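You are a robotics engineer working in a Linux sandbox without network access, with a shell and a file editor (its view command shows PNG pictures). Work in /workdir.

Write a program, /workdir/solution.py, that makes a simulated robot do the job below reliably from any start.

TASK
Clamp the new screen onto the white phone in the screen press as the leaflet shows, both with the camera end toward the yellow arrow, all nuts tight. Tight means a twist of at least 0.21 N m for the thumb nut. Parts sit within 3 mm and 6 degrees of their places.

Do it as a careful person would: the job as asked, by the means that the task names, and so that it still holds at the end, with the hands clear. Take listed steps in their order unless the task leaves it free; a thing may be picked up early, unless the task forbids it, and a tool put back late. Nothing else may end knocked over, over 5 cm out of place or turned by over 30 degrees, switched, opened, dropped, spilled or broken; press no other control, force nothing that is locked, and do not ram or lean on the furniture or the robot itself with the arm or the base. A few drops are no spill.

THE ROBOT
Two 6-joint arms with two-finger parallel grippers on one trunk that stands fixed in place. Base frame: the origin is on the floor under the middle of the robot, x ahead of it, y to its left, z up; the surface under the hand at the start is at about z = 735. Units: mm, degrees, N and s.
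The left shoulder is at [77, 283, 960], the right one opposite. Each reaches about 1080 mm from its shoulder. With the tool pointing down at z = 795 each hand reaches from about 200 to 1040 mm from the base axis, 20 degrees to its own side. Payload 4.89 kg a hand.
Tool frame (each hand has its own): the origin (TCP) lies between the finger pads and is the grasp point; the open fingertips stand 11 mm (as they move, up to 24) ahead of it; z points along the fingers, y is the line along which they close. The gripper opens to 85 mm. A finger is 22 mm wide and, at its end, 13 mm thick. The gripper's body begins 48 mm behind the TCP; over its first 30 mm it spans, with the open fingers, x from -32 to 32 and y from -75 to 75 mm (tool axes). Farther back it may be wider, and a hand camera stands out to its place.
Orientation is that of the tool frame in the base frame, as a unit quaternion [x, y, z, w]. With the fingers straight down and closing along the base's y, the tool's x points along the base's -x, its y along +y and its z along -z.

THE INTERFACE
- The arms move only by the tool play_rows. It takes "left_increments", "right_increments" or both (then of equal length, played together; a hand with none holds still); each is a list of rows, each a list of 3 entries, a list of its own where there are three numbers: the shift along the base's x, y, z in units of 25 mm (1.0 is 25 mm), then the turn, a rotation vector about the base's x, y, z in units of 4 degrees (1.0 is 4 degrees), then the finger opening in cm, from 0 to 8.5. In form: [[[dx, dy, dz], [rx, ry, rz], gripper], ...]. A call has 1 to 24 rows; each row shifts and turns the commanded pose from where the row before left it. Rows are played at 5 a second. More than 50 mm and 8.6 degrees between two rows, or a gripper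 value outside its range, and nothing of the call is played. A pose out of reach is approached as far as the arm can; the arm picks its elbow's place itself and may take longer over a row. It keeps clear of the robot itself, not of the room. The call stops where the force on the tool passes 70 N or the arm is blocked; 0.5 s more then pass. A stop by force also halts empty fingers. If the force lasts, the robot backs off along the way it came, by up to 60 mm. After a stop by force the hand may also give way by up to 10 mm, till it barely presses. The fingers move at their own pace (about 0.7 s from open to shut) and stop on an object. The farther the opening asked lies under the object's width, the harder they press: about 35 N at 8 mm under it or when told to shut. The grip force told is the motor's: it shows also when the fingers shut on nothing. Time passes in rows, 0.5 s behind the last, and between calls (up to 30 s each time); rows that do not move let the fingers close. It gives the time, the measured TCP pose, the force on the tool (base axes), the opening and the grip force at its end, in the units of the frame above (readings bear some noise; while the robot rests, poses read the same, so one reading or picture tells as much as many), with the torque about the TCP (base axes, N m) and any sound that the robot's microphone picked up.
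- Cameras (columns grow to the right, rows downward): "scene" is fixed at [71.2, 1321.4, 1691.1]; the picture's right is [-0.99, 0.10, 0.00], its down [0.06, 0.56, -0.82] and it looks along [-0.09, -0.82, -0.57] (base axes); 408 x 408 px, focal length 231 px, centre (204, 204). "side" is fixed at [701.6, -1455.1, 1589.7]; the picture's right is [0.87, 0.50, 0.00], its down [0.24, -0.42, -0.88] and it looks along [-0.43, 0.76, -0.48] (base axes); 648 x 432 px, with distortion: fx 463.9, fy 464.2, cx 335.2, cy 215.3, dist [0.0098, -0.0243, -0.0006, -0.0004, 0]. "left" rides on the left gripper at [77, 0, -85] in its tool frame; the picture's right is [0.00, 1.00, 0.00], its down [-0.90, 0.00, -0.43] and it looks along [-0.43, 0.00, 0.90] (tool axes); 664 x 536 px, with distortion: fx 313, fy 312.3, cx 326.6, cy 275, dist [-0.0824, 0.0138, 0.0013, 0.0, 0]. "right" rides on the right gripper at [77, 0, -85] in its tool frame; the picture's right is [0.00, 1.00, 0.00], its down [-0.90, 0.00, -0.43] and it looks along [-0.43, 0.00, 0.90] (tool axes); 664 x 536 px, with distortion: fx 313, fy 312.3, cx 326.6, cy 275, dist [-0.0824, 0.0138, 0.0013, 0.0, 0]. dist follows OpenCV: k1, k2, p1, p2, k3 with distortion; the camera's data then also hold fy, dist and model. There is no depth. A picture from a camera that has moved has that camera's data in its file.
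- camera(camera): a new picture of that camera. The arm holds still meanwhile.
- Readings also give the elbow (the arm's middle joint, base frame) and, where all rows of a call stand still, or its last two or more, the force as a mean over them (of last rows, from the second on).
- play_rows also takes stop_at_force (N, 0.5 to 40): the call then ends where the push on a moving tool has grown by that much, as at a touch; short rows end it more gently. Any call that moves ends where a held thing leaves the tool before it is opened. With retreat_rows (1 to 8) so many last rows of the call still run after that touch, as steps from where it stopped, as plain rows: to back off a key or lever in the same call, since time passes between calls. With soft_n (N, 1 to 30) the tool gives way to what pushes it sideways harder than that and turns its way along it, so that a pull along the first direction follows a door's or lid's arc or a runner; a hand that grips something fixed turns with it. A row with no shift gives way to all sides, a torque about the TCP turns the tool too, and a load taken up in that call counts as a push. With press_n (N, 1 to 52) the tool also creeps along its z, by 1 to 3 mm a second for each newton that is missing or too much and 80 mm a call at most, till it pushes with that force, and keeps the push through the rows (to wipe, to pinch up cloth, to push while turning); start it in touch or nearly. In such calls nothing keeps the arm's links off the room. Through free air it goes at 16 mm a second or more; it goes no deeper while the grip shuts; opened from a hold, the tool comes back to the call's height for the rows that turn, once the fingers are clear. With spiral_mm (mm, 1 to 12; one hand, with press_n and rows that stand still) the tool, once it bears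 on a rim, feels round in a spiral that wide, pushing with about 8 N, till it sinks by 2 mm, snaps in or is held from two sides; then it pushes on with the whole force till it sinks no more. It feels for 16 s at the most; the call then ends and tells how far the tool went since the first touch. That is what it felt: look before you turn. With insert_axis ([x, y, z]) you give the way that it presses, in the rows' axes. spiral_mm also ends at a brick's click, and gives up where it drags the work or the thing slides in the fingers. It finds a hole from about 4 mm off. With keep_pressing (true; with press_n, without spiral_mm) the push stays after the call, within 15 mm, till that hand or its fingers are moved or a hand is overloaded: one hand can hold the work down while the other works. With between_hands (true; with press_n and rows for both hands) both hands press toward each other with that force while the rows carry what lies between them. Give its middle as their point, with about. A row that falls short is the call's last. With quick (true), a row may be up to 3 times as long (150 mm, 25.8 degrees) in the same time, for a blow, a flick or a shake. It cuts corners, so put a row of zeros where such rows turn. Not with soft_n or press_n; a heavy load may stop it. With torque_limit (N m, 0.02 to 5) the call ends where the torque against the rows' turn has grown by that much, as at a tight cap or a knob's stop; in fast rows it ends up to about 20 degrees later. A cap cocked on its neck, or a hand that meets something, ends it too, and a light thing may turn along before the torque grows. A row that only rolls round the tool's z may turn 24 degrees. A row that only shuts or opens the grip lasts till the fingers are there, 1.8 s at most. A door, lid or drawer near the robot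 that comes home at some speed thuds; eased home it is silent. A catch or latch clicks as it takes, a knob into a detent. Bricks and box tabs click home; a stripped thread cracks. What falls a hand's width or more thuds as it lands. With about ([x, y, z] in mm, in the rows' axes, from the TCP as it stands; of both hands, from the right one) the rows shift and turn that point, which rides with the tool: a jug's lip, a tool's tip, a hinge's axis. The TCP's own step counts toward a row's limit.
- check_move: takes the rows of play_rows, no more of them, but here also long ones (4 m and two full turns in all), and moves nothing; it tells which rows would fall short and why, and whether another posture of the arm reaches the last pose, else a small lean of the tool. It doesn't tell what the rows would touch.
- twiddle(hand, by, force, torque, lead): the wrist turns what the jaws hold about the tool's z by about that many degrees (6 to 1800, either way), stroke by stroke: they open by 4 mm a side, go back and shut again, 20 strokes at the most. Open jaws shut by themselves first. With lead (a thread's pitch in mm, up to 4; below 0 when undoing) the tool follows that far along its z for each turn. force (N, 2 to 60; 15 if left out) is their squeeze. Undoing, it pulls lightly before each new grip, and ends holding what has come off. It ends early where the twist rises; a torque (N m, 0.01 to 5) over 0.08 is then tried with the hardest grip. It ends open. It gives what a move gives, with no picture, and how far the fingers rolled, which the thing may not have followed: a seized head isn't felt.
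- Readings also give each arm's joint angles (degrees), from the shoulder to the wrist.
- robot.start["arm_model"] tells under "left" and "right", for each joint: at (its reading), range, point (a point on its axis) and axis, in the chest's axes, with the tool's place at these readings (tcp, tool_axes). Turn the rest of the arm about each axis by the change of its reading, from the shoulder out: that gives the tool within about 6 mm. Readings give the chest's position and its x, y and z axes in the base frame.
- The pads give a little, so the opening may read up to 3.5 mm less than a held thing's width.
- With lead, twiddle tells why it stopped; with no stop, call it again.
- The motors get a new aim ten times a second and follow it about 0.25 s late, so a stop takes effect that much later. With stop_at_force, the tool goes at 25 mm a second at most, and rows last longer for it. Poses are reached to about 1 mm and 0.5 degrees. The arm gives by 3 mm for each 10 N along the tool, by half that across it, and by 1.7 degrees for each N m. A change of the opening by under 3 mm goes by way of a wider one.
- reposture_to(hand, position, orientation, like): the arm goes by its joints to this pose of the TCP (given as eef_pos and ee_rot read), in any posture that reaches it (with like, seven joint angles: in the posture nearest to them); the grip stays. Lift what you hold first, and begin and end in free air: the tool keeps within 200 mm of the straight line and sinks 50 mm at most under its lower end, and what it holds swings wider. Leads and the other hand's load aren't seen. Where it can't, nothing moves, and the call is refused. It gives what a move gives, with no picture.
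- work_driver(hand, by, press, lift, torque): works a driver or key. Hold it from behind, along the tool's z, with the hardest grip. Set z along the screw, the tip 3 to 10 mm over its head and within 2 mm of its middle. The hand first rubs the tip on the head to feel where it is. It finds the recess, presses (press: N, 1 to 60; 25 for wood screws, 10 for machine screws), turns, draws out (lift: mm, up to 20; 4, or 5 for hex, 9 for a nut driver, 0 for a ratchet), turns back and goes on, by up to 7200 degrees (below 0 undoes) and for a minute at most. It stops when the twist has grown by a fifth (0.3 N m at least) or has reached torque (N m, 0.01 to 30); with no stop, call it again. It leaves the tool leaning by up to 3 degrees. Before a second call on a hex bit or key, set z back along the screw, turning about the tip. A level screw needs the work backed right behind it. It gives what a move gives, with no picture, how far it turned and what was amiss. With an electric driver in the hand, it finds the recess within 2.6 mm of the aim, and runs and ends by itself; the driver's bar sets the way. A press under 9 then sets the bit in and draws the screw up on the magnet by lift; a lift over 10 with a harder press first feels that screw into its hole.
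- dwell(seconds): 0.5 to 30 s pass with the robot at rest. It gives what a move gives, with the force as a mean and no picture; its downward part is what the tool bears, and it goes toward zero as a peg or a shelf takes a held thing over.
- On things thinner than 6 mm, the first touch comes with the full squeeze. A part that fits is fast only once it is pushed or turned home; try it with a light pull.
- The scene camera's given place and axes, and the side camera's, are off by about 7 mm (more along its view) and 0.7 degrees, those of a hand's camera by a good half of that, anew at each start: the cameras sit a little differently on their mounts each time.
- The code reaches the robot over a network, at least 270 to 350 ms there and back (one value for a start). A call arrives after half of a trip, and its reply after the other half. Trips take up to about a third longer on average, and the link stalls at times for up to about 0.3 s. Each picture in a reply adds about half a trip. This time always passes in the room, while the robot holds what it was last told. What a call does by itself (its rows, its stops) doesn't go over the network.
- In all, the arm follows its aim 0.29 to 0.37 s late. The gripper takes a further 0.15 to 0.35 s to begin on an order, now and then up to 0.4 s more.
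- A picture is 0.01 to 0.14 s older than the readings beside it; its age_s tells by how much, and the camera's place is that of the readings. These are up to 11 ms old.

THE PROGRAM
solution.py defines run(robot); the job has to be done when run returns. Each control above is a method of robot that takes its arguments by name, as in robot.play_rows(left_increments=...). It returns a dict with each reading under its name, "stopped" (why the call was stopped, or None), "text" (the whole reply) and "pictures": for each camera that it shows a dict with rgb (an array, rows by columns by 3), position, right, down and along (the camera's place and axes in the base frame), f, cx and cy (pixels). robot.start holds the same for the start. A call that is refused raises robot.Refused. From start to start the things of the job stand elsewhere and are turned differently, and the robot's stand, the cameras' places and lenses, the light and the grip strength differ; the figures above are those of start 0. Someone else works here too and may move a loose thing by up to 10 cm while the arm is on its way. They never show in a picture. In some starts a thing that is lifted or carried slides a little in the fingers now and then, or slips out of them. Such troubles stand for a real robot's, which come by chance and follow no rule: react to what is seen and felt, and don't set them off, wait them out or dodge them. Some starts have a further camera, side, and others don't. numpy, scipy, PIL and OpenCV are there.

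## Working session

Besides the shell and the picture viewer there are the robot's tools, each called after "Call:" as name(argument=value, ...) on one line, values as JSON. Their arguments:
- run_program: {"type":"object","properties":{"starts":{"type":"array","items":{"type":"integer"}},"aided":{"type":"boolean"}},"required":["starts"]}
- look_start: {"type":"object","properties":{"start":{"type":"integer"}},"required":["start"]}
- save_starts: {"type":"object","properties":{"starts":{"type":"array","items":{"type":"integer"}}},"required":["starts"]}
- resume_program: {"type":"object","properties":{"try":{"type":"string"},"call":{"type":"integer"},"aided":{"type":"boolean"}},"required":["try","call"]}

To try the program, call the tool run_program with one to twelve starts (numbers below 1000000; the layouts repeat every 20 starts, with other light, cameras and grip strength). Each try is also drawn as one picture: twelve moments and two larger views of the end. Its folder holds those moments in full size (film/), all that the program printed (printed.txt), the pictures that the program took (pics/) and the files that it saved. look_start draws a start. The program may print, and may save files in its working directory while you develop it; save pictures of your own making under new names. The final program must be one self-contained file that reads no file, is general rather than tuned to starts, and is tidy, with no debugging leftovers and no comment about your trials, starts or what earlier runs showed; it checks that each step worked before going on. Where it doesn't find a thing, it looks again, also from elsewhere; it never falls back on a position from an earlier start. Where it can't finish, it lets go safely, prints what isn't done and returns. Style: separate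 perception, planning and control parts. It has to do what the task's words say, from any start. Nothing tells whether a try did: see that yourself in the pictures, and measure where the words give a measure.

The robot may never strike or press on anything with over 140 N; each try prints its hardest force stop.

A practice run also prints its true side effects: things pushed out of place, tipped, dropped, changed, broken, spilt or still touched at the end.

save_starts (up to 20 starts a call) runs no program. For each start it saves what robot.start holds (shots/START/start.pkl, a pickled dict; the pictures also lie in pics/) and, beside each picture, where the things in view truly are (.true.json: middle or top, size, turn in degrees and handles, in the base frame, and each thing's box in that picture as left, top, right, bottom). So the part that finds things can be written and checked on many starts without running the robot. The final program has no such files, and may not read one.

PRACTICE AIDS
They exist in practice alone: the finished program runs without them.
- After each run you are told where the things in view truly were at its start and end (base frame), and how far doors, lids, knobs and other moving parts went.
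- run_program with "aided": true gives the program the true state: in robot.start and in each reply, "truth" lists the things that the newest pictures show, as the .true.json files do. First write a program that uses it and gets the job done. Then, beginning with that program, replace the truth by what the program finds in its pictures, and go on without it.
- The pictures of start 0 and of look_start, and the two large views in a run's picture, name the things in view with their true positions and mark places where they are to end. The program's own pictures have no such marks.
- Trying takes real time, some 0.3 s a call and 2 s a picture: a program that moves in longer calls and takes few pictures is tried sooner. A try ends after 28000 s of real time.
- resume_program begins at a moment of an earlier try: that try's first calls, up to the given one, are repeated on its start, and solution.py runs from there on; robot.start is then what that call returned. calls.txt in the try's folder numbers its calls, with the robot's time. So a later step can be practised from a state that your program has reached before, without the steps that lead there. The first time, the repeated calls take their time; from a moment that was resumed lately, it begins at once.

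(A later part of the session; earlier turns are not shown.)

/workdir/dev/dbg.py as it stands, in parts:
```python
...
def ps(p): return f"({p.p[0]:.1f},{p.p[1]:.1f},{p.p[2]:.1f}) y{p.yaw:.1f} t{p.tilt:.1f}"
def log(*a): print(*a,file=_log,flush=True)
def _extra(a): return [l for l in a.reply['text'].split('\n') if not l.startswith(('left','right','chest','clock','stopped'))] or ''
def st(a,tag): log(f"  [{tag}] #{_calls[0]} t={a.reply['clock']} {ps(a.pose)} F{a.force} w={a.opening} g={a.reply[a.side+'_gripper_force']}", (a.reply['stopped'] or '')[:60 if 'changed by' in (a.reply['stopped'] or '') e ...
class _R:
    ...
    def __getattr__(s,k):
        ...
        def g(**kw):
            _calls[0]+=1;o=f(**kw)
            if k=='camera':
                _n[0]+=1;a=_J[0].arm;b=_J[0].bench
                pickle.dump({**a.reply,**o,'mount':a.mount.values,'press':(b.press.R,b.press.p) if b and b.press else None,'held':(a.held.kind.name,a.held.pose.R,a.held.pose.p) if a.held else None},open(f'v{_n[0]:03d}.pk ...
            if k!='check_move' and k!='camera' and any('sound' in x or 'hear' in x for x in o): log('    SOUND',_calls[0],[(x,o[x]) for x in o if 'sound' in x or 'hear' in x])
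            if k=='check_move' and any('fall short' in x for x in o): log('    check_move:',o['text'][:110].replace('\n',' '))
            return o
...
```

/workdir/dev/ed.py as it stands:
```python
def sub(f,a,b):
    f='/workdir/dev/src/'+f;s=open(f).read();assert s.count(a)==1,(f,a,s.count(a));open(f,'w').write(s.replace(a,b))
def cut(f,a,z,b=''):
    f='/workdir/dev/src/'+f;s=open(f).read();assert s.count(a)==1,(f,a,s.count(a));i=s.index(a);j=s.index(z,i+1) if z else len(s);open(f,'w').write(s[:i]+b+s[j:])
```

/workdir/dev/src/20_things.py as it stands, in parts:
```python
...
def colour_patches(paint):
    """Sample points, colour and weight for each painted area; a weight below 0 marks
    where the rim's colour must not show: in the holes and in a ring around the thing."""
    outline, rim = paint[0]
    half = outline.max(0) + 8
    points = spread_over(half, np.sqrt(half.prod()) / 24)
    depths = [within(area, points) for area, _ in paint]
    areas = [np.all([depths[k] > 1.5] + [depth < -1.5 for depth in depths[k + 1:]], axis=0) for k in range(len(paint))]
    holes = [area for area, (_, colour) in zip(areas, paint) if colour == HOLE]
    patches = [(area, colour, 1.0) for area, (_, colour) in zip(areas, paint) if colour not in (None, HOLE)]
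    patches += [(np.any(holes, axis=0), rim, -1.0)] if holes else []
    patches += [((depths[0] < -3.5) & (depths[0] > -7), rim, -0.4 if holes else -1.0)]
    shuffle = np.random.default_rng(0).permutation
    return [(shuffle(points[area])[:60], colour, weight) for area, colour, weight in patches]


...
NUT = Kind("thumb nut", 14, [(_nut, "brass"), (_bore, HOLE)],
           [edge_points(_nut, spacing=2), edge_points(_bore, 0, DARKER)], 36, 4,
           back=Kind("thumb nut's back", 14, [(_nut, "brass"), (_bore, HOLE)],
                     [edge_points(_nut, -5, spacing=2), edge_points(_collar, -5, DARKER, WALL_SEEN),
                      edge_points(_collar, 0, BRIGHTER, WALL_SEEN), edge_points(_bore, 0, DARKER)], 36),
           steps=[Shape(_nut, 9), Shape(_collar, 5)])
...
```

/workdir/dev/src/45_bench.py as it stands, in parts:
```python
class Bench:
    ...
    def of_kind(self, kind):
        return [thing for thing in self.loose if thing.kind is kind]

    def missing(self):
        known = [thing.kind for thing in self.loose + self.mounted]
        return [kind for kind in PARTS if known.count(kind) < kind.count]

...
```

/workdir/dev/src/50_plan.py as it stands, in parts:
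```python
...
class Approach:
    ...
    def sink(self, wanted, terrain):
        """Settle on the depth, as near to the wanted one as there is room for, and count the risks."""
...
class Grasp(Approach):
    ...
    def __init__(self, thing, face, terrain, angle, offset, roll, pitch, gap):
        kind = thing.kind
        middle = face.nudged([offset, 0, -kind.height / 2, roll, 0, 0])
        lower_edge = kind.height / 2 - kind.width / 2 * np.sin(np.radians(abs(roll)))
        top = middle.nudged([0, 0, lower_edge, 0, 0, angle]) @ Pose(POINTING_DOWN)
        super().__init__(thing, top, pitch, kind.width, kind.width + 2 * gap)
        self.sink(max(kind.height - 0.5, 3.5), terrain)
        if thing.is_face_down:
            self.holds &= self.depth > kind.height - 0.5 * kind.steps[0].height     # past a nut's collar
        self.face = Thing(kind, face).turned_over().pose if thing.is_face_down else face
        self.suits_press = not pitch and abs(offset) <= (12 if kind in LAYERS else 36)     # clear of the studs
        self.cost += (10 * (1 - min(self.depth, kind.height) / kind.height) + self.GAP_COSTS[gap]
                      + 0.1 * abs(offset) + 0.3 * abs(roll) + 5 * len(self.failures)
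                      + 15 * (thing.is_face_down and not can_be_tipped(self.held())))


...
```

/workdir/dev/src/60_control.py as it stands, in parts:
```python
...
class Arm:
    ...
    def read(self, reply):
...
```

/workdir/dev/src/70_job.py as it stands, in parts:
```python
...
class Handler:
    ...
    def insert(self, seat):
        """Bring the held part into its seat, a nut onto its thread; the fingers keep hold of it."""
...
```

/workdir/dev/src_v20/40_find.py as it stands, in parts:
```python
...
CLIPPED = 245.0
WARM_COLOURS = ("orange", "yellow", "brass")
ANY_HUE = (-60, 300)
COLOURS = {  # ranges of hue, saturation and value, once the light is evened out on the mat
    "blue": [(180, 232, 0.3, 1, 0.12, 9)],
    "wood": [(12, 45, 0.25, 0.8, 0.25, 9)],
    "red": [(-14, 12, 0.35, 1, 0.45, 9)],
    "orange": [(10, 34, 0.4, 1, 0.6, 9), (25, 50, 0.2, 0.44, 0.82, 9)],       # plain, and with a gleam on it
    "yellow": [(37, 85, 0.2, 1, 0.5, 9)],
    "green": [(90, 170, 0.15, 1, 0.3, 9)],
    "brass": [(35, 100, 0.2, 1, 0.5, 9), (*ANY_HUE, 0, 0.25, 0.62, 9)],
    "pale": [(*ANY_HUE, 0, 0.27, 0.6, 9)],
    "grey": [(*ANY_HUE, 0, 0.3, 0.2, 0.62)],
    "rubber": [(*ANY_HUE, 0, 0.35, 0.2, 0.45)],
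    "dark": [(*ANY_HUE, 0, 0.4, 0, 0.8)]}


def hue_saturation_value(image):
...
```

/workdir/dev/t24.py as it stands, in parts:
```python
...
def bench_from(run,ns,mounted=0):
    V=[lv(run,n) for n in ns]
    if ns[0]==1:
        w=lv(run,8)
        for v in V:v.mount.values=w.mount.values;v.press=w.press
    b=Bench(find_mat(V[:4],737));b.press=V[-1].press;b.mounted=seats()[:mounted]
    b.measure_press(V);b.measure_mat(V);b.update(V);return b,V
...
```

```bash
cd /workdir/dev; cat > /tmp/e.py <<'E'
import sys;sys.path.insert(0,'/workdir/dev')
from ed import *
sub('40_find.py','''    "brass": [(35, 100, 0.2, 1, 0.5, 9), (*ANY_HUE, 0, 0.25, 0.62, 9)],
''','''    "bright brass": [(35, 100, 0.2, 1, 0.5, 9), (*ANY_HUE, 0, 0.25, 0.62, 9)],
''')
sub('40_find.py','''    "dark": [(*ANY_HUE, 0, 0.4, 0, 0.8)]}
''','''    "dark": [(*ANY_HUE, 0, 0.4, 0, 0.8)]}
COLOURS["brass"] = COLOURS["bright brass"] + [(36, 70, 0.5, 1, 0.25, 9)]        # it may mirror something dark
''')
sub('40_find.py','("orange", "yellow", "brass")','("orange", "yellow", "brass", "bright brass")')
sub('20_things.py','''    outline, rim = paint[0]
    half''','''    outline, rim = paint[0]
    rim = "bright brass" if rim == "brass" else rim     # the wall of a nut's bore is dull brass
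    half''')
E
python /tmp/e.py; cat > t68.py <<'E'
from t24 import *
for run,ns,m in ('027_start158',range(1,8),0),('027_start158',range(68,75),14),('027_start158',range(75,82),14),('027_start158',range(96,103),14),('027_start158',range(112,119),14):
    b,V=bench_from(run,ns,m);print(run,ns,[(ps(t.pose),round(t.quality,2),bool(t.is_face_down)) for t in b.of_kind(NUT)])
import time
for r in sorted(glob.glob('/workdir/runs/027_*'))[:11]+sorted(glob.glob('/workdir/runs/023_*')):
    r=r.split('/')[-1];b,V=bench_from(r,range(1,8));print(r,[k.name for k in b.missing()],[round(float(t.quality),2) for t in b.of_kind(NUT)])
E
python t68.py; grep -n -B3 "hardest" ../runs/023_start153/log.txt | head -5 | cut -c1-300; sed -n 257,263p ../runs/027_start158/calls.txt; cat resume.py | head -30
```

```text
027_start158 range(1, 8) [('(249.8,-62.0,750.0) yaw -5.5 tilt 1.4', np.float64(1.0), False), ('(470.5,-178.7,750.0) yaw -1.9 tilt 1.3', np.float64(0.99), False), ('(344.5,-182.4,750.0) yaw 10.5 tilt 0.7', np.float64(0.96), False), ('(224.2,-203.7,750.0) yaw 5.8 tilt 0.4', np.float64(0.67), False)]
027_start158 range(68, 75) [('(224.1,-204.2,749.3) yaw 4.5 tilt 8.7', np.float64(0.98), False)]
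027_start158 range(75, 82) [('(223.9,-203.8,750.0) yaw 5.3 tilt 0.4', np.float64(0.7), False)]
027_start158 range(96, 103) [('(224.1,-203.9,750.0) yaw 8.2 tilt 0.4', np.float64(0.73), False)]
027_start158 range(112, 119) [('(224.0,-204.2,749.8) yaw 7.0 tilt 9.5', np.float64(0.89), False)]
027_start144 ['cross bar'] [0.95, 0.94, 0.93, 0.84]
027_start145 ['screen'] [0.99, 0.98, 0.95, 0.95]
027_start147 ['screen'] [1.0, 1.0, 0.99, 0.98]
027_start148 ['screen'] [1.0, 0.98, 0.97, 0.96]
027_start149 [] [1.0, 1.0, 1.0, 0.98]
027_start150 ['screen', 'cross bar'] [1.0, 1.0, 0.99, 0.98]
027_start152 ['cross bar'] [1.0, 1.0, 0.97, 0.92]
027_start154 ['cross bar'] [0.96, 0.96, 0.93, 0.88]
027_start155 [] [0.97, 0.95, 0.95, 0.95]
027_start156 ['cross bar'] [1.0, 1.0, 1.0, 0.99]
027_start157 [] [0.99, 0.99, 0.97, 0.95]
023_start132 ['cross bar'] [1.0, 0.95, 0.94, 0.94]
023_start134 ['cross bar'] [1.0, 1.0, 0.98, 0.98]
023_start135 [] [1.0, 1.0, 1.0, 1.0]
023_start136 ['cross bar'] [1.0, 1.0, 0.98, 0.97]
023_start137 [] [1.0, 1.0, 1.0, 0.9]
023_start138 ['thumb nut'] [0.97, 0.96, 0.86]
023_start140 [] [1.0, 0.98, 0.97, 0.89]
023_start141 ['screen'] [1.0, 1.0, 0.98, 0.93]
023_start142 ['cross bar'] [0.98, 0.97, 0.92, 0.9]
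023_start143 [] [1.0, 1.0, 0.99, 0.97]
023_start153 [] [1.0, 1.0, 1.0, 1.0]
023_start159 ['screen'] [0.88, 0.83, 0.77, 0.68]
103-    glance pic39 n=7
104-  Grasp buffer (303.5,-193.8,749.0) y0.0 t0.5 q0.96 h30 [ 0.    0.   12.84] tilt0 open31 depth11.5 cost0.4
105-  [down dz=[-1.04  0.45  0.71]] #246 t=427.6 (304.2,-192.9,761.1) y-150.1 t0.4 F[ 0.   0.1 -0.5] w=31.3 g=0.1  
106:  [  touch12 left -10.4] #248 t=430.5 (304.7,-192.9,761.4) y-150.1 t0.4 F[-0.8 -1.   3.9] w=17.6 g=18.0 stopped in row 1 (right hand): the force on the tool passed its limit at 70 N (the readings are from after the stop); the commanded pose is now the measured one ['stops so far: 1, the hardest 
107-!! SETBACK #249 pic39 q[1.0, 1.0, 1.0, 0.96] the buffer does not come up
257 526.9 s play_rows
258 528.4 s play_rows
259 531.0 s play_rows
260 532.4 s play_rows
261 534.4 s play_rows
262 535.5 s play_rows
263 537.2 s play_rows

_MODEL={'left': {'at': [8.4, 8.91, 0.0, 93.32, 102.25, 89.98, 8.43], 'range': [[-170.0, 170.0], [-95.0, 112.0], [0.0, 0.0], [2.0, 164.0], [-66.0, 273.0], [-170.0, 170.0], [-175.0, 175.0]], 'point': [[60.0, 420.0, 0.0], [39.8, 283.5, 0.0], [39.8, 283.5, 0.0], [124.1, 403.5, 419.9], [503.1, 347.5, 336.8], [484.6, 221.9, 336.8], [583.5, 207.2, 236.8]], 'axis': [[0.0, 0.0, -1.0], [0.1461, 0.9893, 0.0], [0.0, 0.0, 0.0], [0.1461, 0.9893, 0.0], [-0.1461, -0.9893, 0.0], [0.9893, -0.1461, 0.0003], [-0.0002, 0.0003, 1.0]], 'slides': [False, False, False, False, False, False, False], 'tcp': [583.6, 207.2, 94.8], 'tool_axes': [[-1.0, -0.0006, -0.0002], [-0.0006, 1.0, -0.0003], [0.0002, -0.0003, -1.0]]}, 'right': {'at': [-3.97, 6.69, 0.0, 104.1, 110.8, 90.01, -3.99], 'range': [[-170.0, 170.0], [-95.0, 112.0], [0.0, 0.0], [2.0, 164.0], [-66.0, 273.0], [-170.0, 170.0], [-175.0, 175.0]], 'point':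 [[60.0, -420.0, 0.0], [69.6, -282.3, 0.0], [69.6, -282.3, 0.0], [109.9, -416.4, 422.1], [475.5, -441.8, 282.9], [484.3, -315.1, 282.9], [584.0, -322.1, 182.9]], 'axis': [[0.0, 0.0, 1.0], [0.0692, 0.9976, 0.0], [0.0, 0.0, 0.0], [0.0692, 0.9976, 0.0], [-0.0692, -0.9976, 0.0], [-0.9976, 0.0692, -0.0001], [0.0001, -0.0001, -1.0]], 'slides': [False, False, False, False, False, False, False], 'tcp': [584.1, -322.1, 40.9], 'tool_axes': [[-1.0, -0.0004, -0.0001], [-0.0004, 1.0, -0.0001], [0.0001, -0.0001, -1.0]]}}
_run2=run
def run(robot):
    s=robot.start
    if 'scene' not in s.get('pictures',{}) or 'arm_model' not in s:
        s=dict(s);s.update(robot.dwell(seconds=0.5));s['pictures']={}
        for c in ('scene','left','right'): s['pictures'].update(robot.camera(camera=c)['pictures'])
        s.setdefault('arm_model',_MODEL)
        class W:
            start=s;Refused=robot.Refused
            def __getattr__(self,k): return getattr(robot,k)
        return _run2(W())
    _run2(robot)
```

```bash
cd /workdir/dev; cat > /workdir/solution.py <<'E'
def run(robot):
    def play(tag, rows, **k):
        r = robot.play_rows(left_increments=rows, **k)
        print(tag, r['left_eef_pos'], r['left_contact_force'], r['left_torque'], r['left_grip_width'], r['stopped'], [l for l in r['text'].split('\n') if 'stops' in l])
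    z = [0, 0, 0]
    for i in range(14):
        play('grip', [[z, z, 1.08]] * 3)
        play('lift', [[[0, 0, 3.3 / 25], z, 1.08]] * 3, stop_at_force=12)
        play('down', [[[0, 0, -3.3 / 25], z, 1.08]] * 3, stop_at_force=8)
        play('open', [[z, z, 3.18]] * 3)
E
```

```text
(no output)
```

Call:
resume_program(try="027_start158", call=260, aided=true)

```text
start 158: the program ran to its end; ended at 628 s after 56 calls; force stops 0; side effects: none; picture: runs/028_start158/film.png
truly, at the start (base frame, mm): screen press base middle [325.0, 58.0, 774.0], turned 92.0 degrees; red rubber bed middle [493.0, 270.0, 745.0], turned -91.0 degrees; white phone body middle [560.0, 166.0, 745.0], turned -78.0 degrees; new screen middle [523.0, 99.0, 742.0], turned -88.0 degrees; yellow rubber pad middle [582.0, -128.0, 739.0], turned -15.0 degrees; pressure plate middle [354.0, -105.0, 742.0], turned -105.0 degrees; cross bar middle [394.0, 261.0, 741.0], turned -92.0 degrees; cross bar middle [331.0, 212.0, 741.0], turned -90.0 degrees; rubber buffer middle [276.0, 165.0, 743.0], turned -60.0 degrees; rubber buffer middle [538.0, -12.0, 743.0], turned -171.0 degrees; rubber buffer middle [590.0, 274.0, 743.0], turned -171.0 degrees; rubber buffer middle [440.0, 197.0, 743.0], turned -66.0 degrees; thumb nut middle [250.0, -62.0, 744.0], turned -132.0 degrees; thumb nut middle [344.0, -182.0, 744.0], turned 101.0 degrees; thumb nut middle [224.0, -202.0, 744.0], turned 134.0 degrees; thumb nut middle [471.0, -178.0, 744.0], turned -164.0 degrees
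truly, at the end (base frame, mm): screen press base middle [325.0, 58.0, 774.0], turned 92.0 degrees; red rubber bed middle [325.0, 57.0, 753.0], turned -88.0 degrees; white phone body middle [325.0, 58.0, 759.0], turned 92.0 degrees; new screen middle [325.0, 58.0, 763.0], turned 93.0 degrees; yellow rubber pad middle [325.0, 58.0, 766.0], turned 92.0 degrees; pressure plate middle [325.0, 58.0, 774.0], turned -88.0 degrees; cross bar middle [461.0, 259.0, 741.0], turned -92.0 degrees; cross bar middle [290.0, 55.0, 783.0], turned -178.0 degrees; rubber buffer middle [276.0, 165.0, 743.0], turned -60.0 degrees; rubber buffer middle [538.0, -12.0, 743.0], turned -171.0 degrees; rubber buffer middle [590.0, 274.0, 743.0], turned -171.0 degrees; rubber buffer middle [440.0, 197.0, 743.0], turned -66.0 degrees; thumb nut middle [250.0, -62.0, 744.0], turned -132.0 degrees; thumb nut middle [224.0, -202.0, 744.0], turned 134.0 degrees; thumb nut middle [471.0, -178.0, 744.0], turned -164.0 degrees; white tray middle [330.0, 458.0, 746.0], turned -90.0 degrees
 -0.2, 0.3] [0.04, 0.0, 0.01] 11.2 None []
down [325.4, 262.6, 761.1] [-0.3, -0.6, 2.0] [0.01, -0.01, 0.03] 11.2 None []
open [325.2, 262.7, 760.6] [-1.0, -0.4, 0.9] [-0.02, -0.02, 0.01] 32.1 None []
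grip [325.3, 262.7, 761.1] [0.8, 0.4, 1.6] [0.01, 0.0, 0.01] 11.3 None []
lift [325.0, 262.8, 770.0] [0.6, -0.8, -0.7] [-0.02, -0.04, 0.01] 11.3 None []
down [325.4, 263.7, 761.3] [0.7, 0.8, 0.6] [-0.01, 0.0, 0.0] 11.3 stopped in row 3 (left hand): the force on the tool changed by as much as was asked; the commanded pose now lies on the row's line, as far along as the tool got []
open [325.3, 263.7, 761.4] [0.5, 0.0, 0.1] [0.0, 0.02, 0.01] 32.3 None []
grip [325.4, 263.7, 761.4] [-0.2, -0.1, 0.3] [-0.01, 0.01, 0.02] 11.3 None []
lift [325.3, 262.6, 770.9] [-0.2, 0.4, -0.4] [0.01, -0.02, 0.03] 11.3 None []
down [325.4, 262.5, 762.3] [0.0, -0.1, 0.2] [0.0, 0.0, -0.04] 11.3 None []
open [325.2, 263.6, 762.1] [0.1, 0.2, 0.6] [0.01, -0.04, 0.02] 32.4 None []
grip [325.2, 263.6, 762.1] [-0.8, 0.3, -0.5] [0.01, 0.01, -0.03] 11.2 None []
lift [325.1, 262.4, 770.9] [1.1, 0.9, 0.7] [0.0, 0.04, -0.01] 11.2 None []
down [325.3, 263.3, 761.5] [0.0, 0.2, 0.4] [0.0, -0.01, -0.02] 11.2 None []
open [325.2, 263.3, 761.5] [0.8, 0.4, -0.4] [0.02, -0.02, -0.02] 32.4 None []
grip [325.2, 263.3, 761.5] [-0.2, -0.5, 0.0] [0.0, -0.01, 0.02] 11.1 None []
lift [325.5, 263.3, 771.5] [-0.1, -0.2, 0.0] [0.0, -0.02, -0.01] 11.1 None []
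down [325.6, 263.3, 761.3] [-0.1, -0.2, -0.5] [-0.01, 0.0, 0.0] 11.1 None []
open [325.6, 263.3, 761.3] [0.5, 0.6, 0.6] [-0.02, 0.04, -0.01] 32.4 None []
grip [325.6, 263.3, 761.3] [0.8, -0.5, 0.0] [-0.03, 0.03, 0.02] 11.2 None []
lift [325.3, 263.3, 771.6] [1.0, 0.6, 0.8] [-0.01, -0.03, -0.01] 11.2 None []
down [325.5, 263.4, 761.3] [0.4, -0.3, 0.2] [-0.03, 0.0, -0.01] 11.2 None []
open [325.5, 263.4, 761.3] [0.1, -0.7, -0.3] [-0.01, 0.01, 0.01] 32.3 None []
grip [325.5, 263.4, 761.3] [0.0, -0.1, 0.5] [0.0, 0.04, 0.03] 11.1 None []
lift [325.4, 262.4, 771.5] [-0.7, 0.2, 0.8] [0.01, 0.02, 0.02] 11.1 None []
down [325.3, 263.1, 761.6] [0.4, 0.3, 0.1] [0.02, 0.03, 0.01] 11.1 None []
open [325.3, 262.5, 761.8] [0.0, 0.5, 0.0] [0.0, -0.01, -0.01] 32.4 None []
grip [325.2, 262.5, 761.8] [-0.7, 0.2, 0.0] [0.01, 0.01, 0.02] 11.1 None []
lift [325.2, 262.5, 771.6] [0.2, -0.4, -0.1] [0.01, 0.02, 0.02] 11.1 None []
down [325.2, 262.6, 761.3] [-2.0, 0.9, 5.1] [0.01, 0.02, -0.07] 11.1 None []
open [325.1, 262.6, 761.3] [-0.4, -0.2, -0.2] [0.0, -0.03, 0.01] 32.4 None []
```

```bash
cd /workdir/dev; cat > /tmp/e.py <<'E'
import sys;sys.path.insert(0,'/workdir/dev')
from ed import *
sub('50_plan.py','self.sink(max(kind.height - 0.5, 3.5), terrain)','self.sink(max(kind.height - (0.5 if kind.height < 8 else 1.3), 3.5), terrain)')
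E
python /tmp/e.py; sed -i "s/if not l.startswith(('left','right','chest','clock','stopped'))\]/if not l.startswith(('left','right','chest','clock','stopped','stops so'))]/" dbg.py
python - <<'E'
s=open('/workdir/dev/dbg.py').read()
s=s.replace("            if k=='check_move' and any","            if k!='check_move' and ('passed its limit' in (o.get('stopped') or '') or 'hardest press' in o.get('text','')): log('    HARD',_calls[0],k,o['text'][-330:].replace('\\n',' | '))\n            if k=='check_move' and any")
open('/workdir/dev/dbg.py','w').write(s)
E
bash build.sh dbg.py; cp -r src src_v21
```

```text
(no output)
```

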